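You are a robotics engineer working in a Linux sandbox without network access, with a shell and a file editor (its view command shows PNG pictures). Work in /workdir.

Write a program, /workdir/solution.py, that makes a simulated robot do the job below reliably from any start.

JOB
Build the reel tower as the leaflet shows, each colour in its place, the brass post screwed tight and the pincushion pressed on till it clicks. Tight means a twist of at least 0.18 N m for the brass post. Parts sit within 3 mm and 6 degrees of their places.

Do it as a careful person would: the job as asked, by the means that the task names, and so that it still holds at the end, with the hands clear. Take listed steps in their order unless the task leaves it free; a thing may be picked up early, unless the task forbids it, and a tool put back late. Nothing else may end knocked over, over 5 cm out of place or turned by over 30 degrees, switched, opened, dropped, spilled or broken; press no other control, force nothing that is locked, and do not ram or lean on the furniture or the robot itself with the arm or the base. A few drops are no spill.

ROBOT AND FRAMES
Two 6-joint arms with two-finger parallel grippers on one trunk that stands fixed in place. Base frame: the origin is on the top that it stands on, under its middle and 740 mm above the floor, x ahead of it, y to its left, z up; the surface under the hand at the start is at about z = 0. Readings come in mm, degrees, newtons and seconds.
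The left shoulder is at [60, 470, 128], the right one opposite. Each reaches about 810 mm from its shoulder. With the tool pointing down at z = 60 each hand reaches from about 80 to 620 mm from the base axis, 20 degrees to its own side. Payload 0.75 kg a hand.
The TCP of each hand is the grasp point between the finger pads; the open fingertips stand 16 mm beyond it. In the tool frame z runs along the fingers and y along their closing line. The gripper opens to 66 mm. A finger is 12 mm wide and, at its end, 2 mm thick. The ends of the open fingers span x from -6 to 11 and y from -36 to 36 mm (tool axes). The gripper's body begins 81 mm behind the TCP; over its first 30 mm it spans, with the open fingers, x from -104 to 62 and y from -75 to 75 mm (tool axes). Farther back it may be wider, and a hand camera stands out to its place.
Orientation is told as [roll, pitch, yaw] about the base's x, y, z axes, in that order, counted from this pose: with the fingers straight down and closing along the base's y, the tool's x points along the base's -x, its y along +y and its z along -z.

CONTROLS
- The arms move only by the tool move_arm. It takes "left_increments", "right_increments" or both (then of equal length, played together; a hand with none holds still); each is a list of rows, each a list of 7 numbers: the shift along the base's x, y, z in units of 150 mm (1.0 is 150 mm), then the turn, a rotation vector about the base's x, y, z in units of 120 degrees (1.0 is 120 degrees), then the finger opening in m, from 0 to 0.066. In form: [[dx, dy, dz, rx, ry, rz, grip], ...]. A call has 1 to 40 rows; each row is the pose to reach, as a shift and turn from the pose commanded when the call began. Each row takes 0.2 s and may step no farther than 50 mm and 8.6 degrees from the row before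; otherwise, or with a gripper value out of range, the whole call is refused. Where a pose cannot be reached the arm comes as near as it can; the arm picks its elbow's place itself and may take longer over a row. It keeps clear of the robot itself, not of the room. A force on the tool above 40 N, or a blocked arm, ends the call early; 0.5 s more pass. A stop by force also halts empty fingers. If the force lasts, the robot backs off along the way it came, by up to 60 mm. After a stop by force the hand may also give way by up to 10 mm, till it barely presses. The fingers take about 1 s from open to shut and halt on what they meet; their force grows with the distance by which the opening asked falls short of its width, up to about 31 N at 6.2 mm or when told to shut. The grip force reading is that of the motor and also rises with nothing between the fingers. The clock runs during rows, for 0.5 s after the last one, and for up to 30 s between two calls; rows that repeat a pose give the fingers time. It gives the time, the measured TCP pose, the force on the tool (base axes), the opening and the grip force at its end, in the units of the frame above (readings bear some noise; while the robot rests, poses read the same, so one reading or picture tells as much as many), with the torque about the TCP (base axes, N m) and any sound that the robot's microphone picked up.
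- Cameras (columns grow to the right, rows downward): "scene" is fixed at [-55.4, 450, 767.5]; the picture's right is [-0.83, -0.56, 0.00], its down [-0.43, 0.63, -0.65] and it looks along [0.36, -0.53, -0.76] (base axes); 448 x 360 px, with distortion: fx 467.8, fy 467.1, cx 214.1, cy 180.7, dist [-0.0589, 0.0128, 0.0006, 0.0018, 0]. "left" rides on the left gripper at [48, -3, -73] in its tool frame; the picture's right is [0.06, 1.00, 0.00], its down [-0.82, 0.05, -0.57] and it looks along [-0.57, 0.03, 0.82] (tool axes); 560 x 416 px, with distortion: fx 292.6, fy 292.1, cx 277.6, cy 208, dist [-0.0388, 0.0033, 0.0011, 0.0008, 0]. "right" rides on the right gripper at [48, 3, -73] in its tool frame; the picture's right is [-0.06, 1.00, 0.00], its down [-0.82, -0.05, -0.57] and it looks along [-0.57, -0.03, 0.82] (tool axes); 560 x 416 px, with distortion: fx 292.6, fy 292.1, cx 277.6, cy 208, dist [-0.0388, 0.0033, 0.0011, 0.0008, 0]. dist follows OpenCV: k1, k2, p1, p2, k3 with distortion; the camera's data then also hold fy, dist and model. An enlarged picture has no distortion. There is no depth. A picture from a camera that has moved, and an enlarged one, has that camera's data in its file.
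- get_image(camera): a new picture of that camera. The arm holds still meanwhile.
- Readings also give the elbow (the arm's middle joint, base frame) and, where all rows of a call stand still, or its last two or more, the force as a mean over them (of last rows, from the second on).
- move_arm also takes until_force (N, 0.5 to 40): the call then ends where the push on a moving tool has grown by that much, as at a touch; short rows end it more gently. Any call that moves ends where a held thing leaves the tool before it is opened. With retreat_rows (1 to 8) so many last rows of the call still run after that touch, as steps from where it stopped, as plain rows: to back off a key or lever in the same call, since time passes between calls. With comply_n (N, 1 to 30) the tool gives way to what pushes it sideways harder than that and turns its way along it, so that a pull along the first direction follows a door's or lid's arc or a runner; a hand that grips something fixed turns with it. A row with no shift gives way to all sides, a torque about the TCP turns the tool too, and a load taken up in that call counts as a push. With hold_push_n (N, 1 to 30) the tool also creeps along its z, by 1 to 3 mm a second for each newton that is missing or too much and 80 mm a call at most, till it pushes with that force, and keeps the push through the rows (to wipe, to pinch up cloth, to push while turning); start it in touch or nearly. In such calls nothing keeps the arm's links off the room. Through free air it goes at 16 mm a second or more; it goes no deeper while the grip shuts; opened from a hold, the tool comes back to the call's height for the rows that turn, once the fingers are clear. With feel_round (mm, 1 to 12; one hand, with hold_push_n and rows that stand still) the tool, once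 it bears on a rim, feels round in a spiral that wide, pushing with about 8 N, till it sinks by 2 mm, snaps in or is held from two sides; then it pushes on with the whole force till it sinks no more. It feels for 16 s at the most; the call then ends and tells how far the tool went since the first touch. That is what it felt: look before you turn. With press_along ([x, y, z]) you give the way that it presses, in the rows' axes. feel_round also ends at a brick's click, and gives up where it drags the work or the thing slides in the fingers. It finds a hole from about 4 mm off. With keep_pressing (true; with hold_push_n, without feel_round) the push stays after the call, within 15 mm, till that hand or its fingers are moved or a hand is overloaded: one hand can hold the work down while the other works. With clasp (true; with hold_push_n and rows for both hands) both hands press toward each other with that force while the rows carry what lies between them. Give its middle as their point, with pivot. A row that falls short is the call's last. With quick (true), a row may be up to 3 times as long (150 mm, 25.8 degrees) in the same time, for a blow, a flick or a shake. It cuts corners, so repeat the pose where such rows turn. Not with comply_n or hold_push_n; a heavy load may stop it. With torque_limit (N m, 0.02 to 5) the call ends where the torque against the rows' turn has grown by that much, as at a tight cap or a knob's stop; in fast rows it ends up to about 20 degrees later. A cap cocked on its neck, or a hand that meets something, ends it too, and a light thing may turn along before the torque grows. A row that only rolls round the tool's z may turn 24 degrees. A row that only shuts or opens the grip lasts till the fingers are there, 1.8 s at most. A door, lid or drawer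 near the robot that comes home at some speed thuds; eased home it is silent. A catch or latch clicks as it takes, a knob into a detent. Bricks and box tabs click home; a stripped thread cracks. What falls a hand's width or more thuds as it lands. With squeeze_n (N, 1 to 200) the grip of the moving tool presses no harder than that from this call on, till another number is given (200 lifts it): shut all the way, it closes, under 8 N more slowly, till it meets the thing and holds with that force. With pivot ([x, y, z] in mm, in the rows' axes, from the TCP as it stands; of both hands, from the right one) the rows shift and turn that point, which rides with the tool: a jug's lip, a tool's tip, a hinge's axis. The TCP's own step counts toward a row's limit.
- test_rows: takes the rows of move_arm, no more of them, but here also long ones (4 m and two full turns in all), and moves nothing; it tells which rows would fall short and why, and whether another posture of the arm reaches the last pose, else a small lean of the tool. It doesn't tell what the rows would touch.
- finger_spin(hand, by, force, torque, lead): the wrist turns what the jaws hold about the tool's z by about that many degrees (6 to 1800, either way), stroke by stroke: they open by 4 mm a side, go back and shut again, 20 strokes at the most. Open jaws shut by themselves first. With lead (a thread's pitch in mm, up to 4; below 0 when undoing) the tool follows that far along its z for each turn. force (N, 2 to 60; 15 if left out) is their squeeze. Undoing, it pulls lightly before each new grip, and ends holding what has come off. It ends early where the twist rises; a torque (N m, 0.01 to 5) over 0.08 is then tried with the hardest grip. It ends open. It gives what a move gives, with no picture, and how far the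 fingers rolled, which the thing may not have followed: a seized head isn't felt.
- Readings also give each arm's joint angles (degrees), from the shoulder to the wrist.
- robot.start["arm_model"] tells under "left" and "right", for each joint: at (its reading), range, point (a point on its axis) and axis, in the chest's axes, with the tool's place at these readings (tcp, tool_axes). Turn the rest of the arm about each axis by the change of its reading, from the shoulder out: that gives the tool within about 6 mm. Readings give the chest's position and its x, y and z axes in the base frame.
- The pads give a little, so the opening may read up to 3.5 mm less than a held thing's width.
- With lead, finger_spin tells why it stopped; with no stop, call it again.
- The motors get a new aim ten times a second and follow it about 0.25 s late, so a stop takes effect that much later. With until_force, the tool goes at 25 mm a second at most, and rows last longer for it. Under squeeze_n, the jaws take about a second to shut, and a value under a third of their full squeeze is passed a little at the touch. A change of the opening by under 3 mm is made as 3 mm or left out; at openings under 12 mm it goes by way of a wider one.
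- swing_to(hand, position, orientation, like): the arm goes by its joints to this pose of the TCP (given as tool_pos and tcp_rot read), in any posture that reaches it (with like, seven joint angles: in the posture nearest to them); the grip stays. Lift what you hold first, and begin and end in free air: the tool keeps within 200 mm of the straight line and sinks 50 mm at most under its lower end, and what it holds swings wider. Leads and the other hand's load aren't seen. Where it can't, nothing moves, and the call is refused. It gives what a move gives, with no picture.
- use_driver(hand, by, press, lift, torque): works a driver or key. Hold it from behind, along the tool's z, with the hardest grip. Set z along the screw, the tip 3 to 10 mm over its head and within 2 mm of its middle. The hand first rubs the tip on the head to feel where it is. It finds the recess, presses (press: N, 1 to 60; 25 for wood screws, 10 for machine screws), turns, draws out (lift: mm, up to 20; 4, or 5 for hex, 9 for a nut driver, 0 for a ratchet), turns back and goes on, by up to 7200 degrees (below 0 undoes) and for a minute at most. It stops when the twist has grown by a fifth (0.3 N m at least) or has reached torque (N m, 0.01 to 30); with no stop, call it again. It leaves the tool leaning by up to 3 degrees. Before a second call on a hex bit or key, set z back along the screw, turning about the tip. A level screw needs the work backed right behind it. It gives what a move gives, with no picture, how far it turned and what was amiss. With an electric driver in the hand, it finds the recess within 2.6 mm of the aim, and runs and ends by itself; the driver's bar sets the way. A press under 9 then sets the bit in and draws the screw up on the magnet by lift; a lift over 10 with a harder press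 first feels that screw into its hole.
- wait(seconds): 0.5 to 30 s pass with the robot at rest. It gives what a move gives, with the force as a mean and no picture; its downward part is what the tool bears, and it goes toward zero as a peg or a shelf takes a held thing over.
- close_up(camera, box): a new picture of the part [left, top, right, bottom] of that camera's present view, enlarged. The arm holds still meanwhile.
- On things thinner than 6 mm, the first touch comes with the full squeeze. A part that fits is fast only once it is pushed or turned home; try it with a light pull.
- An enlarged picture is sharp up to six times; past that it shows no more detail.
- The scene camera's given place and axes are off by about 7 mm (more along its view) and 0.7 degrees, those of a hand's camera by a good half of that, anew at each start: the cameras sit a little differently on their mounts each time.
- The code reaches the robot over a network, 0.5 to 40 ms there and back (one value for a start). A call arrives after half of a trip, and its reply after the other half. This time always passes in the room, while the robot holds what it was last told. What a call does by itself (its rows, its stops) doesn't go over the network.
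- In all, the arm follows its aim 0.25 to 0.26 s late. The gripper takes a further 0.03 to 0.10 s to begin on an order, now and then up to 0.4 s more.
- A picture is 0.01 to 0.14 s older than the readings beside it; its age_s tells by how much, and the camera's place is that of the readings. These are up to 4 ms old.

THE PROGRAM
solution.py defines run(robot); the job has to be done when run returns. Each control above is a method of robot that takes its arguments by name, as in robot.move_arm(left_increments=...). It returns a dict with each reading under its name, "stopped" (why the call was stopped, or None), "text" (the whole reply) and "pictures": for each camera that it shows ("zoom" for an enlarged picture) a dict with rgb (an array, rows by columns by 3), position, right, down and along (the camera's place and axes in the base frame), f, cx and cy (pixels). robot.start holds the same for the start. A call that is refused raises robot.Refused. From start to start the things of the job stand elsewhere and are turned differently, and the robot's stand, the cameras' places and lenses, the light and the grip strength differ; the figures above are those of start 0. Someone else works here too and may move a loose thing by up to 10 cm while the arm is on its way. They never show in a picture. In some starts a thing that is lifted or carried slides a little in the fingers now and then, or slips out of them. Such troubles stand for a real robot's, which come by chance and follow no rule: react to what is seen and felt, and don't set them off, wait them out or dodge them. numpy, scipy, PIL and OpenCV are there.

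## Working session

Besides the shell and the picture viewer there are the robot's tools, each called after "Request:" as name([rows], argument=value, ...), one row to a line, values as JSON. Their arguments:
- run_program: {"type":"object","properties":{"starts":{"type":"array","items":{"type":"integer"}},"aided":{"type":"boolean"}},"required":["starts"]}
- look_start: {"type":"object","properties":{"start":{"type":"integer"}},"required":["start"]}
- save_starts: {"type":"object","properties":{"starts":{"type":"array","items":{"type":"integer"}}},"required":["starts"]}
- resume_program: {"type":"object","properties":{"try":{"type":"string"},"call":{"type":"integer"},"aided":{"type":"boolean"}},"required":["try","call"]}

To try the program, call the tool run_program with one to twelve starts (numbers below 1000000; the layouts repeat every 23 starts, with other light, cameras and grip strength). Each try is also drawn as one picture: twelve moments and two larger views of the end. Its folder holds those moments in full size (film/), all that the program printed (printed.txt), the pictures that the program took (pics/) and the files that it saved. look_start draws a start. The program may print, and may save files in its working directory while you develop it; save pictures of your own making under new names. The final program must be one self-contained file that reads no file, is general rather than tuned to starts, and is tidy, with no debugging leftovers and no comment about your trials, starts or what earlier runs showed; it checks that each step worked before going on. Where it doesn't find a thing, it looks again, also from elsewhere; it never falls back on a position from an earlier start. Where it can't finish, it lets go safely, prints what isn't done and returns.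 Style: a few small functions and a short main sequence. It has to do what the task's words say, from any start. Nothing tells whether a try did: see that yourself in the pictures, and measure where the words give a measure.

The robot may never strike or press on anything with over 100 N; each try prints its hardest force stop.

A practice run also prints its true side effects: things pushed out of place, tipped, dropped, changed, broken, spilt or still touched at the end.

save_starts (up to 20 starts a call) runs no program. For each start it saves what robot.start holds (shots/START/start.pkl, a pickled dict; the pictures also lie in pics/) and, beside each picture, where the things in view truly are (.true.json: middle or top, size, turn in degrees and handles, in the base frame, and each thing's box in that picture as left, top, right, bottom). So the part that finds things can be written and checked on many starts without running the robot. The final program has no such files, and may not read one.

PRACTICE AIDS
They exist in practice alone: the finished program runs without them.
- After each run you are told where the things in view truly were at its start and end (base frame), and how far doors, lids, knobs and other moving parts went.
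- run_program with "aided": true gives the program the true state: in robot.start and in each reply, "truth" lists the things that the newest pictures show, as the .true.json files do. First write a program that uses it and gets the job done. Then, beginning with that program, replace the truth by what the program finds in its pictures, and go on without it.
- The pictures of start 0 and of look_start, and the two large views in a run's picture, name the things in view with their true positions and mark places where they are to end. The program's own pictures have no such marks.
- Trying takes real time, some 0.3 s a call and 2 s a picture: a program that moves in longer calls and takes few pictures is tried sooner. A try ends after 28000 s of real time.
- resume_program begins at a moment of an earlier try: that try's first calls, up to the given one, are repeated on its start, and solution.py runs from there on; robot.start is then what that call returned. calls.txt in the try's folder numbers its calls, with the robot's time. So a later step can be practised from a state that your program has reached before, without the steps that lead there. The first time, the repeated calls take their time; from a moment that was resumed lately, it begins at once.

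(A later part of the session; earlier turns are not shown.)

```bash
cd /workdir; cat src/c_camera.py
```

```text
# ------------------------------------------------------------------ pictures

class View:
    """A picture with the calibrated pose of its camera."""

    def __init__(self, picture, frame, occluders=(), grey=None):
        self.rgb, self.grey = picture["rgb"].astype(np.float32), grey
        self.frame, self.eye, self.occluders = frame, frame[:3, 3], list(occluders)
        self.focal = np.array([picture["f"], picture.get("fy", picture["f"])])
        self.middle = np.array([picture["cx"], picture["cy"]])
        self.distortion = np.array(picture.get("dist", np.zeros(5)), float)
        self.size = np.array(self.rgb.shape[1::-1])

    def move(self, correction):
        self.frame = correction @ self.frame
        self.eye, self.occluders = self.frame[:3, 3], [(shape, correction @ frame) for shape, frame in self.occluders]

    def project(self, points):
        local = (points - self.eye) @ self.frame[:3, :3]
        a, b = (local[..., k] / np.maximum(local[..., 2], 1) for k in (0, 1))
        a, b = np.clip(a, -2, 2), np.clip(b, -2, 2)
        k1, k2, p1, p2, _ = self.distortion
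        square = a * a + b * b
        gain = 1 + k1 * square + k2 * square ** 2
        return self.middle + self.focal * np.stack([a * gain + 2 * p1 * a * b + p2 * (square + 2 * a * a),
                                                    b * gain + 2 * p2 * a * b + p1 * (square + 2 * b * b)], -1)

    def hit(self, pixels, height):
        """Where the rays through these pixels come down to a height."""
        flat_ = (pixels - self.middle) / self.focal
        flat_ = flat_ * (1 - self.distortion[0] * (flat_ ** 2).sum(-1, keepdims=True))
        rays = flat_ @ self.frame[:3, :2].T + self.frame[:3, 2]
        return self.eye + rays * (height - self.eye[2]) / np.minimum(rays[..., 2:], -.05)

    def shows(self, pixels, margin=2):
        return ((pixels > margin) & (pixels < self.size - 1 - margin)).all(-1)

    def colours(self, pixels):
        grid = pixels.reshape(-1, pixels.shape[-2], 2).astype(np.float32)
        found = cv2.remap(self.rgb, grid, None, cv2.INTER_CUBIC, borderMode=cv2.BORDER_REPLICATE)
        return found.reshape(pixels.shape[:-1] + (3,))

    def scale(self, point):
        """Pixels to the millimetre at a point."""
        return self.focal[0] / max((point - self.eye) @ self.frame[:3, 2], 1)

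    def hidden(self, points, others=()):
        hidden = np.zeros(len(points), bool)
        for shape, frame in [*self.occluders, *others]:
            back = inverse(frame)
            hidden |= shape.hides(moved(back, self.eye), moved(back, points))
        return hidden


class EdgeScan:
    """The edges that a picture shows across the lines of a shape, within `reach` mm of where they should be."""

    STEPS = 30

    def __init__(self, view, shape, frame, reach, others=()):
        points, tangents = shape.lines_from(moved(inverse(frame), view.eye))
        points, tangents = moved(frame, points), tangents @ frame[:3, :3].T
        seen = view.shows(view.project(points)) & ~view.hidden(points, [(shape, frame), *others])
        self.points, tangents = points[seen], tangents[seen]
        self.pixels = view.project(self.points)
        along = unit(view.project(self.points + .1 * tangents) - self.pixels)
        self.across = along[:, ::-1] * [1, -1]
        self.scale = view.scale(frame[:3, 3])
        self.step = max(reach * self.scale / self.STEPS, .4)
        self.slopes = np.stack([((view.project(moved(nudged(pose(frame[:3, 3]), change), self.points - frame[:3, 3]))
                                  - self.pixels) * self.across).sum(1) / (.01 * self.step) for change in .01 * np.eye(6)], 1)
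        self.strength, self.place = self.find_edges(view, along) if seen.any() else np.zeros((2, 0, 2 * self.STEPS + 1))

    def find_edges(self, view, along):
        """For each point and step across its line: how sure an edge is there, and exactly where."""
        steps = np.arange(-self.STEPS, self.STEPS + 1)
        grid = self.pixels[:, None] + self.across[:, None] * (steps * self.step)[:, None]
        spread = np.clip(.35 * self.scale, .7, 4)
        profile = np.mean([view.colours(grid + along[:, None] * spread * k) for k in (-1, -.5, 0, .5, 1)], 0)
        blur = max(.8 / self.step, .8)
        change = gaussian_filter1d(profile, blur, axis=1, order=1) * blur
        slope, contrast = length(change, axis=2), length(change / (profile.clip(0) + 25), axis=2)
        before, after = np.roll(slope, 1, 1), np.roll(slope, -1, 1)
        peak = (slope > before) & (slope >= after) & view.shows(grid, 1) & (abs(steps) < self.STEPS)
        sure = contrast ** 2 / (contrast ** 2 + .035 ** 2) * (.6 + .4 * contrast / (contrast + .1))
        return peak * sure, steps + (before - after) / np.minimum(2 * (before - 2 * slope + after), -1e-6)


def freedom(frame, pivot, spread):
    """The ways in which a pose may be off: by so much along and about the axes of a pivot."""
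    directions, lever = pivot[:3, :3].T, frame[:3, 3] - pivot[:3, 3]
    return np.r_[np.c_[directions, np.zeros((3, 3))], np.c_[np.cross(np.radians(directions), lever), directions]].T * spread


def fit(shape, frame, views, spread, reaches=(6, 2.5, 1), others=()):
    """The pose at which the shape's lines lie on the pictures' edges, and the share of them that do.

    `spread` holds the likely error of `frame`: six numbers, or a matrix whose columns are the ways it may be off.
    """
    ways = np.diag(spread) if np.ndim(spread) == 1 else np.asarray(spread)
    start, amounts, random = frame, np.zeros(ways.shape[1]), np.random.default_rng(0)
    for reach in reaches:
        scans = [EdgeScan(view, shape, frame, reach, others) for view in views]
        strength, place, slopes = (np.vstack([getattr(scan, name) for scan in scans]) for name in ("strength", "place", "slopes"))
        if len(strength) < 10:
            return frame, 0.
        amounts = best_amounts(strength, place, slopes @ ways, amounts, random)
        frame = nudged(start, ways @ amounts)
    scans = [EdgeScan(view, shape, frame, 1, others) for view in views]
    near = [(scan.strength * (abs(scan.place) * scan.step < max(.25 * scan.scale, .8))).max(1) for scan in scans]
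    return frame, float(np.mean(np.concatenate(near) > .25)) if sum(map(len, near)) else 0.


def best_amounts(strength, place, slopes, amounts, random):
    """Searches the scans for the change that puts most points on edges, first at random and then by least squares."""
    steps, rows = EdgeScan.STEPS, np.arange(len(strength))
    identity, change = np.eye(len(amounts)), np.zeros(len(amounts))
    normal = slopes.T @ slopes / len(slopes)
    for width in (5, 3.5, 2.5, 1.7):
        offsets = np.arange(-round(3 * width), round(3 * width) + 1)
        near = grey_dilation(np.log(strength + 1e-9), structure=[-.5 * (offsets / width) ** 2], mode="constant", cval=-20)
        near = np.exp(near).astype(np.float32)
        scatter = np.linalg.cholesky(inverse(identity + normal / (width ** 2 / 2) ** 2))
        tries = change + random.normal(size=(1200, len(change))) @ scatter.T * random.uniform(0, 1.2, (1200, 1))
        index = np.float32(tries) @ np.float32(slopes.T)
        index = (index.clip(-steps, steps) + (steps + .5)).astype(np.int32) + np.int32(rows * near.shape[1])
        scores = near.take(index).sum(1) - .01 * len(rows) * ((amounts + tries) ** 2).sum(1)
        change = tries[scores.argmax()]
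    for width in (2.5, 2, 1.5, 1.5, 1.5):
        weights = strength * np.exp(-.5 * ((place - (slopes @ change)[:, None]) / width) ** 2)
        chosen = weights.argmax(1)
        weights = weights[rows, chosen, None] * slopes / (4 * width ** 2)
        change = np.linalg.solve(weights.T @ slopes + identity, weights.T @ place[rows, chosen] - amounts)
    return amounts + change
```

```bash
cd /workdir; cat src/c_search.py src/d_arm.py
```

```text
# ------------------------------------------------------------------ searching

# Logarithms of red over green, blue over green and brightness, each against the grey of the mat
TINTS = {"wood": (.18, -.34, .38), "walnut": (.29, -.27, -.2), "brass": (.21, -.75, .06), "velvet": (.7, .01, -.13),
         "red": (.8, -.07, -.1), "orange": (.51, -.65, .14), "yellow": (.16, -.76, .26), "green": (-.17, -.42, -.04),
         "blue": (-.16, .28, -.08), "purple": (.27, .37, 0), "pink": (.46, .11, .32), "white": (.03, -.07, .48)}


def grey_of(views):
    """The colour in which a camera shows the mat: that of the bluest among the middling pixels."""
    colours = np.vstack([view.rgb[:view.size[1] // 2:4, ::4].reshape(-1, 3) for view in views])
    colours = colours[(colours.mean(1) > 45) & (colours.mean(1) < 190)]
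    blueness = colours[:, 2] / colours[:, 0]
    return np.median(colours[blueness >= np.percentile(blueness, 70)], 0)


def tint_of(colours, grey):
    logs = np.log(colours.clip(0) / grey + .08)
    return np.stack([logs[..., 0] - logs[..., 1], logs[..., 2] - logs[..., 1], np.log(np.exp(logs).mean(-1))], -1)


def likeness(tints, colour):
    """How like a colour these tints are; its strength varies more than its hue."""
    red, blue, _ = tint = TINTS[colour]
    gaps = (tints - np.float32(tint)) @ np.float32(turn(bearing(tint) * Z) / [.08 + .17 * np.hypot(red, blue), .08, .4])
    return np.exp(-.5 * (gaps ** 2).sum(-1))


def facing_points(view, shape, frame):
    """Points on those faces of a shape that are turned toward the camera."""
    eye = moved(inverse(frame), view.eye)
    every = len(shape.skin) // 250 + 1
    skin, normals = shape.skin[::every], shape.normals[::every]
    facing = (unit(eye - skin) * normals).sum(1) > .4
    return moved(frame, skin[facing & (shape.distance(skin + .5 * normals) > 0)])


@functools.cache
def resting_poses(kind, uneven):
    """The poses in which such a part can rest at z = 0, with its middle over the origin; it may lean at a step."""
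    step = np.degrees(6 / kind.radius)
    turns = [turn(angle * Z) for angle in (np.arange(0, kind.symmetry, step) if kind.flat else [0])]
    if not kind.flat:
        turns += [turn(angle * Z) @ turn(tilt * Y) for angle in np.arange(0, 180 if kind.reversible else 360, step)
                  for tilt in ([90, 73, 107] if uneven and kind.radius < 40 else [90])]
    return [pose(-(rotation @ kind.middle) * [1, 1, 0] - (kind.shape.corners @ rotation[2]).min() * Z, rotation)
            for rotation in turns]


class Search:
    """Looks through one picture for parts, by the edges and colours that the known parts do not explain."""

    BINS, BORDER = 8, 64

    def __init__(self, view, known):
        self.view, smooth = view, cv2.GaussianBlur(view.rgb, (0, 0), .9)
        self.tints, self.likenesses = tint_of(smooth, view.grey).astype(np.float16), {}
        across, down = (cv2.Sobel(smooth, -1, *way, scale=1 / 8) / (smooth + 25) for way in ((1, 0), (0, 1)))
        squares = (across ** 2).sum(2), (down ** 2).sum(2)
        angle = .5 * np.arctan2(2 * (across * down).sum(2), squares[0] - squares[1])
        self.open, explained = np.ones(angle.shape, np.uint8), np.zeros((self.BINS, *angle.shape), np.uint8)
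        for shape, frame in view.occluders:
            self.cover(shape, frame)
        strength = sum(squares) / (sum(squares) + .03 ** 2) * cv2.erode(self.open, np.ones((5, 5)))
        for part in known:
            self.mark(explained, part.kind.shape, part.frame)
            if part.kind is FOOT:
                self.mark(explained, MAT_EDGES, part.frame)
            elif not part.kind.flat:
                self.cover(part.kind.shape, part.frame)
        # For each direction of an edge: how well each pixel bears one out
        edges = np.array([strength * np.cos(angle - np.float32(k * np.pi / self.BINS)) ** 6
                          * (1 - .7 * cv2.dilate(explained[k], np.ones((7, 7)))) for k in range(self.BINS)], np.float32)
        spread = np.array([cv2.dilate(one, np.ones((3, 3))) for one in edges])
        self.answers = self.in_hundredths(spread - .4 * np.roll(spread, self.BINS // 2, 0))
        self.edginess = cv2.resize(edges.max(0) ** 3, None, fx=.25, fy=.25, interpolation=cv2.INTER_AREA)

    def in_hundredths(self, maps):
        return np.pad((100 * maps).round().astype(np.int8), [(0, 0)] * (maps.ndim - 2) + 2 * [(self.BORDER, self.BORDER)])

    def cover(self, shape, frame):
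        for corners in shape.pieces:
            points = moved(frame, corners)
            if ((points - self.view.eye) @ self.view.frame[:3, 2]).max() > 5:
                cv2.fillConvexPoly(self.open, cv2.convexHull(self.view.project(points).round().astype(np.int32)), 0)

    def lines(self, shape, frame, most):
        """Pixels on the visible lines of a shape, and the directions of the edges there."""
        eye = moved(inverse(frame), self.view.eye)
        points, tangents = (rows[::len(rows) // most + 1] for rows in shape.lines_from(eye))
        seen = ~shape.hides(eye, points)
        pixels = self.view.project(moved(frame, points[seen]))
        along = self.view.project(moved(frame, points[seen] + tangents[seen])) - pixels
        return pixels, (np.arctan2(along[:, 0], -along[:, 1]) * self.BINS / np.pi).round().astype(int) % self.BINS

    def mark(self, explained, shape, frame):
        pixels, bins = self.lines(shape, frame, 9999)
        shown = self.view.shows(pixels)
        columns, rows = pixels[shown].round().astype(int).T
        explained[(bins[shown] + [[-1], [0], [1]]) % self.BINS, rows, columns] = 1

    def colours(self, colour):
        if colour not in self.likenesses:
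            self.likenesses = {colour: self.in_hundredths(likeness(self.tints, colour) * self.open)}
        return self.likenesses[colour]

    def seeds(self, part, region):
        """Promise and pixel of the spots that have the part's colour and some edges, and are seen from above."""
        size = part.kind.radius * self.view.scale(self.view.hit(self.view.middle * [1, .5], 20)) / 4
        colours = self.colours(part.colour)[self.BORDER:-self.BORDER, self.BORDER:-self.BORDER] / 100
        colours = cv2.resize(colours, None, fx=.25, fy=.25, interpolation=cv2.INTER_AREA)
        heat = cv2.GaussianBlur(colours, (0, 0), size / 4) * cv2.GaussianBlur(self.edginess * cv2.dilate(colours, None), (0, 0), size / 2.5)
        pixels = np.indices(heat.shape)[::-1].reshape(2, -1).T * 4 + 1.5
        places = self.view.hit(pixels, 20)
        heat = heat.ravel() * np.interp(unit(self.view.eye - places)[:, 2], [.45, .7], [0, 1])
        heat *= region(places) | region(self.view.hit(pixels, MAT_TOP + part.kind.middle[2]))
        while heat.max() > .002:
            seed = pixels[heat.argmax()]
            yield heat.max(), seed
            heat[length(pixels - seed, axis=1) < 3.4 * size] = 0

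    def slide(self, part, frame):
        """Slides a part's picture about; gives the best score and the pose that goes with it."""
        view, shape = self.view, part.kind.shape
        (pixels, bins), middle = self.lines(shape, frame, 260), moved(frame, part.kind.middle)
        reach = int(min((.6 * part.kind.radius + 3) * view.scale(middle), self.BORDER - 2))
        steps = np.arange(-reach, reach + 1, 2)

        def means(maps, spots):
            spots = spots.round().astype(int).clip(reach - self.BORDER, view.size + self.BORDER - reach - 1) + self.BORDER
            return sum((image[row - reach:row + reach + 1:2, column - reach:column + reach + 1:2]
                        for image, (column, row) in zip(maps, spots)), np.int16(0)) / (100 * max(len(spots), 1))

        inside = view.project(facing_points(view, shape, frame))
        scores = means([self.answers[k] for k in bins], pixels) * (.25 + means(itertools.repeat(self.colours(part.colour)), inside))
        shift = steps[list(np.unravel_index(scores.argmax(), scores.shape))[::-1]]
        return scores.max(), shifted(frame, view.hit(view.project(middle) + shift, middle[2]) - middle)

    def guesses(self, part, seed, level):
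        """Scores and rough poses of a part about a pixel; `level` gives the height that it would rest on."""
        place = self.view.hit(seed, 20 + part.kind.middle[2] / 2)
        floor, around = level(place), {level(point) for point in place + ring(part.kind.radius, 0, count=6)}
        frames = [shifted(rest, [*self.view.hit(seed, floor + moved(rest, part.kind.middle)[2])[:2], floor])
                  for rest in resting_poses(part.kind, len(around) > 1)]
        return sorted((self.slide(part, frame) for frame in frames), key=lambda guess: -guess[0])[:2]


def best_guesses(part, searches, region, level, count):
    """Score, rough pose and picture of the best guesses at a part, from so many of the likeliest spots."""
    seeds = [(*seed, search) for search in searches for seed in itertools.islice(search.seeds(part, region), count)]
    guesses = [(*guess, search.view) for _, seed, search in sorted(seeds, key=lambda seed: -seed[0])[:count]
               for guess in search.guesses(part, seed, level)]
    return sorted(guesses, key=lambda guess: -guess[0])[:count // 3 + 3]


# ------------------------------------------------------------------ arms

UPPER_ARM, FOREARM, HAND = np.array([60., 0, 300]), 300., 200.
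JOINT_LOW = np.array([-100, -40, 14, -168, 12, -168])  # an upper arm that leans back farther can meet the wall
JOINT_HIGH = np.array([120, 66, 170, 168, 122, 168])
PARKED = np.array([0., -20, 80, 0, 110, 0])
WIDE_OPEN = 66.


class Arm:
    """One arm: its kinematics, the errors of its readings and camera, and its moves."""

    def __init__(self, robot, side):
        self.robot, self.side, self.sign = robot, side, 1 if side == "right" else -1
        start = robot.start
        self.shoulder = np.add(start["arm_model"][side]["point"][1], start["chest position"])
        self.errors = np.zeros(15)  # joint offsets, camera mount shift and turn, shoulder shift
        self.drift = np.eye(4)      # what is left of them at the present posture
        self.sightings = []
        # How each joint gives, in degrees: sag for each N m of load, friction, friction for each N m
        self.give = np.array([[0, .14, .1, .55, .4, 0], [.15, .1, .42, .22, .28, .2], [0, .1, 0, 0, 0, 0]]).T
        self.doubt = np.eye(3) * (.4 * self.give[:, None] + .01) ** 2
        self.lens, self.grey = start["pictures"][side], None
        self.opening = WIDE_OPEN
        self.take_readings(start, np.array(start[side + "_joint angles"])[[0, 1, 3, 4, 5, 6]])
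        camera = inverse(self.read_pose) @ self.given_camera(start["pictures"][side])
        self.given_mount = pose([47.7, 2.9 * self.sign, -72.6], camera[:3, :3])
        self.offsets = [self.read_pose[:3, :3] @ (camera - self.given_mount)[:3, 3]]
        self.aim = None
        self.held, self.in_hand, self.span = None, None, 0
        self.heard = ""

    # Kinematics

    def chain(self, joints):
        """The tool's pose, and each joint's axis and place, for true joint angles."""
        rotation, place, axes_, places = np.eye(3), self.shoulder, [], []
        links = [(self.sign * Z, 0 * X), (Y, UPPER_ARM), (Y, FOREARM * X),
                 (self.sign * X, 0 * X), (Y, 0 * X), (self.sign * X, HAND * X)]
        for (axis, link), angle in zip(links, joints - np.array([0, 0, 90, 0, 0, 0])):
            axes_.append(rotation @ axis)
            places.append(place)
            rotation = rotation @ cv2.Rodrigues(axis * np.radians(angle))[0]
            place = place + rotation @ link
        return pose(place, rotation[:, ::-1] * [-1, 1, 1]), np.array(axes_), np.array(places)

    def unchain(self, tool):
        """Joint angles that give this pose, elbow up, or None."""
        wrist = tool[:3, 3] - HAND * tool[:3, 2] - self.shoulder
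        span, upper = length(wrist), length(UPPER_ARM)
        if not 60 < span < upper + FOREARM - .1:
            return None
        at_shoulder = np.degrees(np.arccos((span ** 2 + upper ** 2 - FOREARM ** 2) / (2 * span * upper)))
        at_elbow = np.degrees(np.arccos((upper ** 2 + FOREARM ** 2 - span ** 2) / (2 * upper * FOREARM)))
        crank = angle_between(UPPER_ARM, Z)
        lift, bend = angle_between(wrist, Z) - at_shoulder - crank, 180 + crank - at_elbow
        forearm = turn(bearing(wrist) * Z) @ turn((lift + bend - 90) * Y)
        rest = forearm.T @ (tool[:3, 2::-1] * [1, 1, -1])
        twist, roll = np.degrees(np.arctan2([rest[1, 0], rest[0, 1]], [-rest[2, 0], rest[0, 2]]))
        return np.array([self.sign * bearing(wrist), lift, bend,
                         self.sign * twist, angle_between(rest[:, 0], X), self.sign * roll])

    def tool_at(self, joints, errors=None):
        """The true pose of the tool at these readings of the joints."""
        errors = self.errors if errors is None else errors
        return self.drift @ shifted(self.chain(joints + errors[:6])[0], errors[12:])

    def joints_for(self, tool):
        """The readings at which the tool truly has this pose, or None where it is out of reach."""
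        joints = self.unchain(shifted(inverse(self.drift) @ tool, -self.errors[12:]))
        if joints is not None:
            joints = joints - self.errors[:6]
            return joints if ((joints > JOINT_LOW) & (joints < JOINT_HIGH)).all() else None

    def mount(self, errors=None):
        return nudged(self.given_mount, (self.errors if errors is None else errors)[6:12])

    @property
    def tool(self):
        return self.tool_at(self.joints)

    @property
    def load(self):
        """The pose of what the fingers hold."""
        return self.tool @ self.in_hand

    @property
    def holding(self):
        return self.held is not None and abs(self.width - self.span + 1.5) < 6 and self.width > 2.5

    @property
    def rolled(self):
        return self.sign * self.joints[5]

    @property
    def parked(self):
        return abs(self.joints - PARKED).max() < 5

    def causes(self, joints, direction, push=0):
        """What makes each joint give, when it moves in this direction and the tool pushes down so hard."""
        tool, axes_, places = self.chain(joints)
        weights = [(7.8, places[1:3].mean(0), 1), (6.9, places[2:4].mean(0), 2), (8.8, moved(tool, [-10, 0, -110]), 5),
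                   ((self.held.kind.weight if self.held else 0) - push, moved(tool, 10 * Z), 5)]
        load = sum(np.einsum("ij,ij->i", np.cross(middle - places, -Z), axes_) * (np.arange(6) <= last) * weight
                   for weight, middle, last in weights) / 1000
        return np.c_[load, -direction, -direction * abs(load)]

    def aim_for(self, joints, direction=np.zeros(6), push=0):
        return self.chain(joints - (self.causes(joints, direction, push) * self.give).sum(1))[0]

    def learn_give(self, joints, direction):
        """Learns from how far a free move has ended off these joint readings."""
        for k, causes in enumerate(self.causes(joints, direction)):
            if abs(direction[k]) > .99 and abs(self.joints[k] - joints[k]) < 1.5:
                gain = self.doubt[k] @ causes / (causes @ self.doubt[k] @ causes + .3 ** 2)
                self.give[k] += gain * (self.joints[k] - joints[k])
                self.doubt[k] -= np.outer(gain, causes @ self.doubt[k])

    # Readings and pictures

    def take_readings(self, reply, near):
        """Keeps a reply, and works out the joint angles more finely than they are told."""
        self.reply = reply
        self.width = reply[self.side + "_grip_width"]
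        angles = Rotation.from_euler("xyz", reply[self.side + "_tcp_rot"], degrees=True)
        self.take_pose(pose(reply[self.side + "_tool_pos"], angles.as_matrix() @ TOOL_DOWN), near)

    def take_pose(self, read_pose, near):
        self.read_pose, joints = read_pose, self.unchain(read_pose)
        self.joints = joints if joints is not None and abs(joints - near).max() < 2 else near

    def call(self, control, **arguments):
        try:
            reply = getattr(self.robot, control)(**arguments)
        except self.robot.Refused as refusal:
            self.aim = None
            raise Trouble(f"the {self.side} arm refused: {refusal}") from refusal
        self.heard += str(reply.get("heard") or "")
        self.take_readings(reply, np.array(reply[self.side + "_joint angles"])[[0, 1, 3, 4, 5, 6]])
        return reply

    @staticmethod
    def given_camera(picture):
        rotation = Rotation.from_matrix(np.column_stack([picture[k] for k in ("right", "down", "along")]))
        return pose(picture["position"], rotation.as_matrix())

    def box_around(self, points):
        """The part of the picture that holds these points, or None if that is most of it."""
        view = View(self.lens, self.tool @ self.mount())
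        pixels = view.project(points).clip(0, view.size - 1)
        half = view.size / 2 * np.clip(((np.ptp(pixels, axis=0) + 16) / view.size).max(), 1 / 6, 1)
        middle = ((pixels.min(0) + pixels.max(0)) / 2).clip(half, view.size - half)
        return np.r_[middle - half, middle + half].round().astype(int).tolist() if half[0] < .45 * view.size[0] else None

    def look(self, points=None):
        """A picture of the hand's camera: the whole view, or an enlarged part that holds these points."""
        box = None if points is None else self.box_around(points)
        reply = self.robot.close_up(camera=self.side, box=box) if box else self.robot.get_image(camera=self.side)
        return self.view_of(reply["pictures"]["zoom" if box else self.side])

    def view_of(self, picture):
        """A picture tells the tool's pose more finely than a reply does, but for a steady offset."""
        told = self.given_camera(picture) @ inverse(self.given_mount)
        self.offsets.append(told[:3, 3] - self.reply[self.side + "_tool_pos"])
        self.take_pose(shifted(told, -np.median(self.offsets, 0)), self.joints)
        return View(picture, self.tool @ self.mount(), [(fingers(self.width, 1.5), self.tool)], self.grey)

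    def misfits(self, errors, foot):
        """How badly these errors of the arm and this pose of the foot explain its sightings."""
        mount = self.mount(errors)
        gaps = [difference(foot, self.tool_at(joints, errors) @ mount @ seen) / [.4, .4, .4, .12, .12, .12]
                for joints, seen in self.sightings]
        return np.r_[np.ravel(gaps), errors / [1, .7, .7, 3, 3, 3, 4, 4, 6, .4, .4, .4, 3, 3, 1]]

    # Moves

    def restate_aim(self):
        """Gives the arm a known aim where it stands, as rows count from the last aim."""
        self.aim = self.aim_for(self.joints)
        angles = Rotation.from_matrix(self.aim[:3, :3] @ TOOL_DOWN).as_euler("xyz", degrees=True)
        self.call("swing_to", hand=self.side, position=self.aim[:3, 3].tolist(), orientation=angles.tolist(),
                  like=self.reply[self.side + "_joint angles"])

    def send(self, changes, **options):
        """One call of rows, each a change from the present aim."""
        rows = [[*(change[:3] / 150), *(change[3:] / 120), self.opening / 1000] for change in changes]
        reply = self.call("move_arm", **{self.side + "_increments": rows}, **options)
        self.aim = None if reply["stopped"] or self.aim is None else nudged(self.aim, changes[-1])
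        return reply

    def follow(self, path, push=None):
        """Goes through joint readings, aiming off for sag and friction; `push` (N) is for moves that touch."""
        if self.aim is None:
            self.restate_aim()
        aims, last = [self.aim], self.joints
        for joints in path:
            direction, last = np.tanh((joints - last) / .05), joints
            change = difference(aims[-1], self.aim_for(joints, direction, push or 0))
            count = int(max(length(change[:3]) / 45, length(change[3:]) / 8.2)) + 1
            aims += [nudged(aims[-1], change * k / count) for k in range(1, count + 1)]
        for first in range(1, len(aims), 20):
            reply = self.send([difference(self.aim, aim) for aim in aims[first:first + 20]])
            if reply["stopped"]:
                raise Trouble(f"the {self.side} arm was stopped: {reply['stopped']}")
        if push is None:
            self.learn_give(last, direction)
        note("follow", self, last, direction, push)  # dev

    def joint_path(self, start, end):
        change = difference(self.chain(start)[0], self.chain(end)[0])
        count = int(np.ceil(max(length(change[:3]) / 34, length(change[3:]) / 6.5, abs(end - start).max() / 6.5) - .001))
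        return [start + (end - start) * k / count for k in range(1, count + 1)]

    def line_path(self, start, end, step=15):
        """Joint readings along a straight line of the tool, or None where it leaves the reach."""
        change = difference(start, end)
        count = int(max(length(change[:3]) / step, length(change[3:]) / 5)) + 1
        path = [self.joints_for(nudged(start, change * k / count)) for k in range(1, count + 1)]
        if all(joints is not None for joints in path) and abs(np.diff(path, axis=0)).max(initial=0) < 40:
            return path

    def glide(self, tool, step=12, within=None, push=None):
        """Takes the tool straight to a pose, and corrects till it is within so many millimetres."""
        path = self.line_path(self.tool, tool, step)
        if path is None:
            raise Trouble(f"the {self.side} hand cannot reach there")
        self.follow(path, push)
        for _ in range(4 if within else 0):
            if length(self.tool[:3, 3] - tool[:3, 3]) > within:
                self.follow(path[-1:], push)

    def levers(self, point):
        """How a point that rides with the tool moves for a degree of each joint."""
        _, axes_, places = self.chain(self.joints + self.errors[:6])
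        return np.cross(np.radians(axes_), point - places)

    def line_up(self, mouth, gap, within):
        """Brings the load's lower end to where lowering the shoulder alone takes it to the mouth.

        Only the wrist is used, as joints at rest are held exactly by their friction.
        """
        for _ in range(10):
            tip = self.load[:3, 3]
            levers = self.levers(tip)
            down = levers[1] / -levers[1, 2]
            slant = levers[3:5] + levers[3:5, 2:] * down
            miss = (mouth - tip - (tip - mouth)[2] * down)[:2]
            note("line_up", miss, (tip - mouth)[2])  # dev
            if length(miss) < within:
                break
            change = np.zeros(6)
            change[3:5] = np.linalg.solve(slant[:, :2].T, miss).clip(-1.5, 1.5)
            change[3:5] *= abs(change[3:5]) * length(slant, axis=1) > .5 * within
            height = (tip + change @ levers - mouth)[2]
            change[1] = (gap - height) / levers[1, 2] * (not .5 * gap < height < 2 * gap)
            self.follow([self.joints + change])

    def lower_shoulder(self, depth, push):
        """Lowers the tool by the shoulder alone."""
        change = np.eye(6)[1] * depth / -self.levers(self.tool[:3, 3])[1, 2]
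        self.follow([self.joints + change * k / 3 for k in (1, 2, 3)], push)

    def roll(self, angle, step, sink=0, **options):
        """Turns the hand alone about its axis, clockwise from behind, while it aims so far down."""
        if self.aim is None:
            self.restate_aim()
        count = int(np.ceil(abs(angle) / step))
        return self.send([np.r_[-sink * min(k / 4, 1) * Z, self.aim[:3, 2] * angle * k / count] for k in range(1, count + 1)], **options)

    def relax(self):
        self.follow([self.joints], push=0)

    def grip(self, opening, squeeze=200):
        self.opening = float(np.clip(opening, 0, WIDE_OPEN))
        self.send([np.zeros(6)], squeeze_n=squeeze)
```

```bash
cd /workdir; cat src/e_bench.py src/f_looking.py
```

```text
# ------------------------------------------------------------------ planning

# The plane in which the leaflet leans behind the mat
LEAFLET = np.array([(229 + .506 * height, across, height - 35) for height in range(0, 270, 12) for across in range(-300, 301, 12)])
# The trunk and the arms' bases
ROBOT = np.vstack([ring(radius, height, centre, 60) for centre, radius, low, high in
                   [((0, 0), 60, 0, 70), ((0, 0), 28, 70, 500)]
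                   + [((60, side), *drum) for side in (-470, 470) for drum in ((104, 0, 20), (70, 20, 170))]
                   for height in range(low, high + 1, 10)])
WALLS = np.array([705., 715.])  # how far ahead and to either side the room is free
TALLEST = 125.
APPROACH = 50.
GAPE = 19.  # how much wider than a part the fingers open to take it


@dataclasses.dataclass(eq=False)
class Seat:
    """A place for a part: `offset` is its pose on the `base`, into or onto which it goes by `depth`."""
    part: Part
    base: Part
    offset: np.ndarray
    depth: float = 0
    lead: float = 0  # how much higher still the part has to come in
    snug: float = 0  # the last of the depth, which takes more than a light push
    tries: int = 0

    @property
    def frame(self):
        return self.base.frame @ self.offset

    @property
    def symmetry(self):
        return self.part.kind.symmetry if self.depth else self.part.kind.step

    def turned_like(self, model):
        return turned_like(self.frame, model, self.symmetry)

    def has_part(self, within, lean=0):
        """Whether the part stands on the seat's axis, no more than so far above its place; the tower may lean so much."""
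        local = inverse(self.frame) @ self.part.frame
        aside = 4 + np.radians(lean) * max(self.frame[2, 3] - MAT_TOP - FOOT_HEIGHT, 0)
        return length(local[:2, 3]) < aside and angle_between(local[:3, 2], Z) < 6 + lean and -6 < local[2, 3] < within

    @property
    def started(self):
        return self.has_part(self.depth - 3, 9)


@dataclasses.dataclass
class Plan:
    """How an arm takes a part, seen as at `start`, and puts it in a seat, turned as at `goal`."""
    cost: float = np.inf
    seat: Seat = None
    arm: Arm = None
    start: np.ndarray = None
    grip: np.ndarray = None
    goal: np.ndarray = None


def cheapest(plans):
    return min(plans, key=lambda plan: plan.cost, default=Plan())


class Bench:
    """Both arms and all that is known to stand on the table; plans moves that keep clear of it."""

    def __init__(self, robot):
        self.right, self.left = self.arms = [Arm(robot, side) for side in ("right", "left")]
        self.foot, self.rack = Part("foot", FOOT, "wood", loose=False), Part("peg rack", RACK, "walnut", loose=False)
        self.parts = [self.foot, self.rack, Part("block", BLOCK, "walnut", loose=False)]
        self.surveyed = False

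    def add(self, name, kind, colour):
        self.parts.append(Part(name, kind, colour))
        return self.parts[-1]

    def floor(self, points):
        """The height of the mat or the table under these points."""
        local = moved(inverse(self.foot.frame), points)[..., :2]
        return MAT_TOP * ((local > MAT[0]) & (local < MAT[1])).all(-1)

    def level(self, place):
        """The height of whatever a thing at this place would lie on."""
        tops = [(part, part.corners[:, 2].max()) for part in self.known() if part.kind.flat]
        return max([self.floor(place)] + [top for part, top in tops if part.distance(np.array([*place[:2], top - 2])) < -1])

    def known(self, *left_out):
        return [part for part in self.parts if part.frame is not None and part not in left_out]

    def shapes(self, *left_out):
        return [(part.kind.shape, part.frame) for part in self.known(*left_out)]

    def obstacles(self, *left_out):
        leaflet = moved(self.foot.frame, LEAFLET) if self.foot.frame is not None else np.full((1, 3), 9999.)
        return np.vstack([leaflet, ROBOT] + [moved(part.frame, part.kind.shape.skin) for part in self.known(*left_out)])

    def clearance(self, arm, joints, points, opening, loaded=False):
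        """How near the hand, its load and the forearm come to these points; how near the hand comes to the floor."""
        tool, hand = arm.tool_at(joints), hand_shape(round(opening))
        elbow, wrist = arm.chain(joints)[2][2:4]
        high = points[points[:, 2] > min(elbow[2], wrist[2]) - 80] - elbow
        forearm = length(high - (high @ (wrist - elbow) / FOREARM ** 2).clip(0, 1)[:, None] * (wrist - elbow), axis=1) - 42
        gaps, lows = [forearm.min(initial=40)], []
        for shape, frame in [(hand, tool)] + ([(arm.held.kind.shape, tool @ arm.in_hand)] if loaded else []):
            corners = moved(frame, shape.corners)
            near = points[((points > corners.min(0) - 30) & (points < corners.max(0) + 30)).all(1)]
            gaps += [shape.distance(moved(inverse(frame), near)).min(initial=40), (WALLS - abs(corners[:, :2])).min()]
            lows.append((corners[:, 2] - (self.floor(corners) if self.surveyed else TALLEST)).min())
        return min(gaps), min(lows)

    @staticmethod
    def awkwardness(joints):
        """A cost for postures near the joints' limits, a straight wrist or a stretched elbow."""
        room = np.minimum(joints - JOINT_LOW, JOINT_HIGH - joints)
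        return abs(joints[3]) / 30 + abs(joints[5]) / 120 + (np.clip(1 - room / [10, 10, 25, 25, 20, 25], 0, 1) ** 2).sum() * 12

    def pose_cost(self, arm, tools, points, opening):
        """A cost for going through these poses of the tool; infinite where one is out of reach or bumps."""
        path = [arm.joints_for(tool) for tool in tools]
        if any(joints is None for joints in path) or abs(path[-1] - path[0]).max() > 50:
            return np.inf
        gap, low = np.min([self.clearance(arm, joints, points, opening) for joints in path], 0)
        if gap < 1.5 or low < -1:
            return np.inf
        return max(map(self.awkwardness, path)) + 40 * np.clip(1 - gap / 14, 0, 1) ** 2 + 2 * max(5 - low, 0)

    def take_cost(self, arm, tool, points, width):
        if abs(tool[2, 1]) > .55 or tool[2, 2] > -.4:
            return np.inf
        line = [shifted(tool, -back * tool[:3, 2]) for back in (0, APPROACH / 2, APPROACH)]
        return self.pose_cost(arm, line, points, min(width + GAPE, WIDE_OPEN)) + 25 * abs(tool[2, 1])

    def put_cost(self, arm, tool, points, width):
        if tool[2, 2] > -.38:
            return np.inf
        return self.pose_cost(arm, [shifted(tool, height * Z) for height in (0, 25, 60)], points, width + 12)

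    def plan(self, seat, grips=None):
        """The cheapest way for either arm to take a part and put it in this seat."""
        part, kind = seat.part, seat.part.kind
        points, best, angles = self.obstacles(part), Plan(), np.arange(0, 360, kind.step)
        turns = angles - angles[:, None]
        underneath = (part.distance(points) < 22) & (points[:, 2] < part.corners[:, 2].min() + 3)
        starts = [part.frame] + [part.frame @ kind.flip] * kind.reversible
        sunk = pose(np.clip((self.floor(part.corners) - part.corners[:, 2]).max(), 0, 5) * Z)  # by an error of sight
        for grip, arm, start in itertools.product(grips or [*kind.grips, *kind.lying_grips * part.lying], self.arms, starts):
            cost, width = angle_between(grip[:3, 2], -Z) / 8 + 4 * (grip[2, 0] > .1), kind.width(grip)
            if cost < best.cost:
                tools = [sunk @ spun(start, angle) @ grip for angle in angles]
                cost = cost + np.array([[self.take_cost(arm, tool, points[~underneath], width)] for tool in tools])
            if cost.min() < best.cost:
                cost = cost + [self.put_cost(arm, spun(seat.frame, angle) @ grip, points, width) for angle in angles]
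                cost[turns % seat.symmetry > 0] = np.inf
                take, put = np.unravel_index(cost.argmin(), cost.shape)
                plan = Plan(cost.min(), seat, arm, start, spun(np.eye(4), angles[take]) @ grip, spun(seat.frame, turns[take, put]))
                best = cheapest([best, plan])
        return best

    def plan_with_load(self, arm, seat, margin=25):
        """A plan for the load as it sits: turned as it is, unless another turn is easier by a margin."""
        goal, points = seat.turned_like(arm.load), self.obstacles(arm.held)
        return cheapest(Plan(self.put_cost(arm, spun(goal, angle) @ inverse(arm.in_hand), points, arm.width) + margin * (angle > 0),
                             seat, arm, goal=spun(goal, angle)) for angle in range(0, 360, seat.symmetry))

    def viewpoint(self, arm, point, distance, swing=0, tilt=-15, subject=None):
        """A cost, and a tool pose near this swing and tilt from which the free half of the picture shows a point."""
        from_point, options = pose(-moved(arm.mount(), distance * turn(17 * X) @ Z)), []
        for azimuth, lean in itertools.product(range(-180, 180, 30), range(-30, 61, 15)):
            tool = tilted(point, bearing(point - arm.shoulder) + azimuth, lean) @ from_point
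            joints = arm.joints_for(tool)
            if joints is not None:
                options.append((abs(azimuth - swing) / 30 + abs(lean - tilt) / 8 + self.awkwardness(joints) / 2, tool, joints))
        points = self.obstacles(arm.held)
        for cost, tool, joints in sorted(options, key=lambda option: option[0]):
            eye = moved(tool, arm.mount()[:3, 3])
            hidden = any(part.kind.shape.hides(moved(inverse(part.frame), eye), moved(inverse(part.frame), [point + 3 * Z]))[0]
                         for part in self.known(subject, arm.held))
            if not hidden and min(self.clearance(arm, joints, points, WIDE_OPEN)) > 22:
                return cost, tool
        return np.inf, None

    def face(self, point, distance, arms=None, **wishes):
        """Points a camera at a point; gives the arm that found that easiest, or None if none can."""
        options = [(*self.viewpoint(arm, point, distance, **wishes), arm) for arm in arms or self.arms]
        _, tool, arm = min(options, key=lambda option: option[0] + 2 * option[2].parked)
        if tool is not None:
            arm.opening = WIDE_OPEN
            self.travel(arm, tool)
            return arm

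    def park(self, *arms):
        for arm in arms:
            if not arm.parked:
                arm.drift = np.eye(4)
                self.lift_over(arm, arm.tool_at(PARKED))

    @staticmethod
    def joints_above(arm, tool, height):
        """Joint readings with the tool raised to a height, and drawn in or out as far as the reach asks."""
        outward = heading(bearing(tool[:3, 3] - arm.shoulder))
        for shift in sorted(range(-200, 100, 15), key=abs):
            joints = arm.joints_for(shifted(tool, max(height - tool[2, 3], 0) * Z + shift * outward))
            if joints is not None:
                return joints

    def travel(self, arm, tool):
        """Takes one hand to a pose in free air, with the other out of its way."""
        self.park(*(other for other in self.arms if other is not arm))
        if length(tool[:3, 3] - arm.tool[:3, 3]) > 100:
            arm.drift = np.eye(4)
        self.lift_over(arm, tool)

    def lift_over(self, arm, tool):
        """Takes the hand over everything in between to a pose."""
        start, end, points = arm.joints, arm.joints_for(tool), self.obstacles(arm.held)
        if end is None:
            raise Trouble(f"the {arm.side} hand cannot reach there")

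        def gap(joints):
            return self.clearance(arm, joints, points, max(arm.width, arm.opening), arm.held is not None)

        needed, lowest = np.minimum(np.minimum(gap(start), gap(end)) - 3, [18, 130])
        far = length(tool[:2, 3] - arm.tool[:2, 3]) > 110
        routes = []
        for height in range(0, 420, 30):
            up, over = (self.joints_above(arm, ends, height) for ends in (arm.tool, tool))
            if up is None or over is None or 0 < height < min(arm.tool[2, 3], tool[2, 3]):
                continue
            legs = [arm.joint_path(*leg) for leg in ((start, up), (up, over), (over, end))]
            legs[1] = legs[1] or [over]
            gaps = [np.reshape([gap(joints) for joints in leg], (-1, 2)) for leg in legs]
            slack = min(np.vstack(gaps)[:, 0].min() - needed, np.vstack(gaps)[:, 1].min() - lowest,
                        gaps[1][len(gaps[1]) // 4:len(gaps[1]) * 3 // 4 + 1, 1].min() - 70 * far)
            routes.append((slack, sum(legs, [])))
            if slack >= 0:
                break
        if not routes:
            raise Trouble(f"the {arm.side} hand finds no way there")
        arm.follow(max(routes, key=lambda route: route[0])[1])


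# ------------------------------------------------------------------ looking

TABLE = np.array([[10, -580], [520, 340]])
SURE, PLAUSIBLE, GONE = .45, .26, .12  # merits


def foot_in(bench, view):
    """The pose at which a picture shows the foot, turned as its diamond tells, or None."""
    guesses = best_guesses(bench.foot, [Search(view, [])], lambda places: places[:, 0] > 0, lambda place: MAT_TOP, 5)
    for frame in [part.frame for part in bench.known()] + [frame for _, frame, _ in guesses]:
        frame, _ = fit(FOOT.shape, frame, [view], [8, 8, 10, 4, 4, 4], (25, 10, 4))
        pixels = view.project(moved(frame, -69 * heading(np.arange(5) * 72.)))
        redness = tint_of(view.colours(pixels), view.grey)[:, 0]
        frame, support = fit(FOOT.shape, spun(frame, 72 * redness.argmin()), [view], [3, 3, 5, 2, 2, 2], (5, 2.5, 1.2))
        note("foot", view, frame, support, redness)  # dev
        if support > .8 and view.shows(pixels).all() and redness.min() < np.median(redness) - .3:
            return frame


def add_sighting(bench, arm):
    """Looks at the foot, and fits its place and the errors of both arms to all sightings of it."""
    view = arm.look(moved(bench.foot.frame, ring(100, 0)) if arm.sightings else None)
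    view.grey = arm.grey = grey_of([view]) if arm.grey is None else arm.grey
    seen = foot_in(bench, view)
    if seen is None:
        return
    arm.sightings.append((arm.joints, inverse(view.frame) @ seen))
    rough = seen if bench.foot.frame is None else bench.foot.frame

    def foot_at(values):
        return pose([values[30], values[31], MAT_TOP + FOOT_HEIGHT], turn(values[32] * Z))

    def misfits(values):
        return np.r_[bench.right.misfits(values[:15], foot_at(values)), bench.left.misfits(values[15:30], foot_at(values))]

    start = np.r_[bench.right.errors, bench.left.errors, rough[:2, 3], bearing(rough[:3, 0])]
    values = least_squares(misfits, start, loss="soft_l1" if len(arm.sightings) > 3 else "linear", max_nfev=6).x
    bench.right.errors, bench.left.errors, bench.foot.frame = values[:15], values[15:30], foot_at(values)
    note("calibrated", arm.side, values[30:], arm.errors, abs(misfits(values)).max())  # dev


def calibrate(bench):
    """Finds the tower's foot and has both hands look at it from several sides."""
    for place in [(300, -60), (300, -240), (300, 120), (170, -100), (430, -100)]:
        if bench.foot.frame is None and bench.face(np.array([*place, 40.]), 340, [bench.right]):
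            add_sighting(bench, bench.right)
    wishes = [(300, 0, 15), (270, -60, 15), (250, -90, -15), (250, 0, -30), (250, 90, -15), (270, 60, 15), (330, 0, 30)]
    for arm in bench.arms:
        for distance, swing, tilt in wishes if bench.known() else []:
            if bench.face(bench.foot.frame[:3, 3], distance, [arm], swing=swing, tilt=tilt):
                add_sighting(bench, arm)
        if len(arm.sightings) < 2:
            raise Trouble(f"the {arm.side} hand cannot make out the tower's foot")


def table_region(bench, margin, centres=None):
    """A test for points: on the table in front of the leaflet and, with centres, within arm's length of one."""
    def region(points):
        inside = ((points[:, :2] >= TABLE[0] - margin) & (points[:, :2] <= TABLE[1] + margin)).all(1)
        inside &= moved(inverse(bench.foot.frame), points)[:, 0] < LEAFLET[0, 0] - 4
        return inside if centres is None else inside & (length(points[:, None, :2] - centres[:, :2], axis=2).min(1) < 110 + margin)
    return region


def sweep(bench, region, tilt):
    """Pictures that between them show all of a region of the table, and what may stand there."""
    places, views = box_corners(range(-60, 600, 48), range(-660, 660, 48), [0]), []
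    bases = np.array([[0, 0], *(arm.shoulder[:2] for arm in bench.arms)])
    places = places[region(places) & (length(places[:, None, :2] - bases, axis=2) > [80, 125, 125]).all(1)]
    while len(places):
        near = length(places[:, None] - places, axis=2) < 140
        hand = min(bench.arms, key=lambda arm: arm.parked).tool[:3, 3]
        target = places[np.argmax(near.sum(1) - length(places - hand, axis=1) / 25)]
        arm, done = bench.face(target + 50 * Z, 290, tilt=tilt), length(places - target, axis=1) < 30
        if arm:
            views.append(view := arm.look())
            around = (places[:, None] + np.r_[ring(25, 0, count=4), [55 * Z]]).reshape(-1, 3)
            shown = view.shows(view.project(around)) & ~view.hidden(around) & (unit(view.eye - around)[:, 2] > .7)
            done |= shown.reshape(len(places), -1).all(1)
        places = places[~done]
    return views


def visible_points(view, part, frame, others):
    """The points on a part's faces that a picture shows, and their share of those turned toward it."""
    points = facing_points(view, part.kind.shape, frame)
    shown = view.shows(view.project(points)) & ~view.hidden(points, others)
    return points[shown], shown.mean()


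def clearest(part, frame, views, others):
    """Weights and pictures of the few that show a part at this pose best."""
    middle = moved(frame, part.kind.middle)
    shares = [(visible_points(view, part, frame, others)[1], view) for view in views if view.shows(view.project(middle))]
    return sorted(((share ** 2 * view.scale(middle), view) for share, view in shares if share > .5), key=lambda pair: -pair[0])[:4]


def merit(bench, part, frame, views):
    """How well the lines and the colour in these pictures bear out a part near this pose, and the pose that fits them."""
    others, shape = bench.shapes(part), part.kind.shape
    ranked, pivot = clearest(part, frame, views, others), pose(moved(frame, part.kind.middle))
    if not ranked:
        return 0, frame
    frame, _ = fit(shape, frame, [view for _, view in ranked], freedom(frame, pivot, [4, 4, 4, 4, 4, 4]), (9, 4), others)
    supports, tints = [], []
    for _, view in ranked:
        near, support = fit(shape, frame, [view], freedom(frame, pivot, [2, 2, 1, 1, 1, 1]), (3, 1.2), others)
        supports.append(support)
        tints += list(tint_of(view.colours(view.project(np.r_[visible_points(view, part, near, others)[0], [pivot[:3, 3]]])), view.grey))
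    support = np.average([.5, *supports], weights=[.3] + [min(weight, 2) for weight, _ in ranked])
    colour = likeness(np.median(tints, 0), part.colour)
    note("guess", part, ranked[0][1], frame, len(ranked), support, colour, np.median(tints, 0))  # dev
    return support ** 2 * colour ** .3, frame


def clashes(bench, part, frame):
    """Whether a part at this pose would be inside another."""
    points = moved(frame, part.kind.shape.skin[::3])
    return any((other.distance(points) < -2).mean() > .08 for other in bench.known(part))


def candidates(bench, parts, views, region, count):
    """Merits and poses at which these pictures may show each of the parts."""
    searches = [Search(view, bench.known()) for view in views]
    for part in parts:
        tried, kind = [], part.kind
        for _, guess, view in best_guesses(part, searches, region, bench.level, count):
            middle = moved(guess, kind.middle)
            guess, support = fit(kind.shape, guess, [view], freedom(guess, pose(middle), [4, 4, 3, 4, 4, 6]), (6, 2.5, 1), bench.shapes(part))
            sight, lowest = view.eye - middle, moved(guess, kind.shape.corners)[:, 2].min()
            for floor in {bench.level(point) for point in middle + ring(14, 0, count=4) if support > .5}:
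                frame = shifted(guess, sight * (floor - lowest) / sight[2])
                marks = moved(frame, [0 * Z, 2 * kind.middle, 20 * X * kind.flat])
                if all(abs(marks - other).max() > 4 for other in tried):
                    tried.append(marks)
                    yield *merit(bench, part, frame, views), part


def variants(kind):
    """The turns of a part that a far look may have confused."""
    ends = [np.eye(4)] + [kind.flip] * (not kind.reversible and not kind.flat)
    return [spun(end, roll) for end in ends for roll in range(0, 15 if kind.flat else kind.symmetry, 15)]


def inspect(bench, part):
    """Measures a part's pose from near by, or forgets it if it is not there; gives the pictures taken."""
    arm = bench.face(part.middle, 270, tilt=10, subject=part)
    if arm is None:
        return []
    views = [arm.look(), arm.look(part.middle + ring(part.kind.radius + 22, 0))]
    worth, frame = max((merit(bench, part, part.frame @ variant, views[1:]) for variant in variants(part.kind)),
                       key=lambda result: result[0])
    note("inspect", part, views, frame, worth)  # dev
    if worth > PLAUSIBLE:
        part.frame = frame
    else:
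        part.forget()
    return views


def find(bench, parts, views, region):
    """Gives a pose to those of the parts that the pictures show; where two want one place, the likelier gets it."""
    for count in (9, 30):
        missing, doubted = [part for part in parts if part.frame is None], []
        found = list(candidates(bench, missing, views, region, count)) if missing else []
        for worth, frame, part in sorted(found, key=lambda one: -one[0]):
            if part.frame is None and worth > GONE and doubted.count(part) < 3 and not clashes(bench, part, frame):
                part.frame, last = frame, part.last
                note("found", part, worth)  # dev
                if worth < SURE:
                    doubted.append(part)
                    views = views + inspect(bench, part)[:1]
                    part.last = last


def search_for(bench, parts):
    """Looks for parts whose pose is not known: round where they were last, then everywhere, from two slants."""
    for nearby, margin, tilt in (True, 10, 0), (False, 0, 0), (False, 60, 20):
        missing = [part for part in parts if part.frame is None]
        centres = np.array([part.last for part in missing if part.last is not None]) if nearby else None
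        if missing and (centres is None or len(centres)):
            bench.surveyed = False
            find(bench, missing, sweep(bench, table_region(bench, margin, centres), tilt), table_region(bench, margin + 50, centres))
    bench.surveyed = True
    for part in parts:
        part.last = None


def survey(bench):
    """Finds everything on the table. The pegs are taken to stand in their rack till a closer look tells otherwise."""
    views, region = sweep(bench, table_region(bench, 0), -15), table_region(bench, 60)
    find(bench, [part for part in bench.parts if not part.loose], views, region)
    holes = [] if bench.rack.frame is None else sorted(moved(bench.rack.frame, RACK_HOLES), key=lambda hole: length(hole - bench.foot.middle))
    for peg, hole in zip([part for part in bench.parts if part.kind is PEG], holes):
        peg.frame = pose(hole)
    find(bench, bench.parts, views, region)
    search_for(bench, bench.parts)


def locate(bench, part):
    """Makes sure of where a part is, and that none of the loose ones around it has been moved."""
    for _ in range(3):
        search_for(bench, [other for other in bench.parts if other is part or other.last is not None])
        if part.frame is None:
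            break
        views = inspect(bench, part)[:1]
        for other in bench.known(part):
            if other.loose and other.kind is not PEG and any(weight > .55 for weight, _ in clearest(other, other.frame, views, bench.shapes(other))):
                if merit(bench, other, other.frame, views)[0] < GONE:
                    note("gone", other.name)  # dev
                    other.forget()
        if all(other.frame is not None or other.last is None for other in bench.parts):
            return
    if part.frame is None:
        raise Trouble(f"the {part.name} is not to be found")
```

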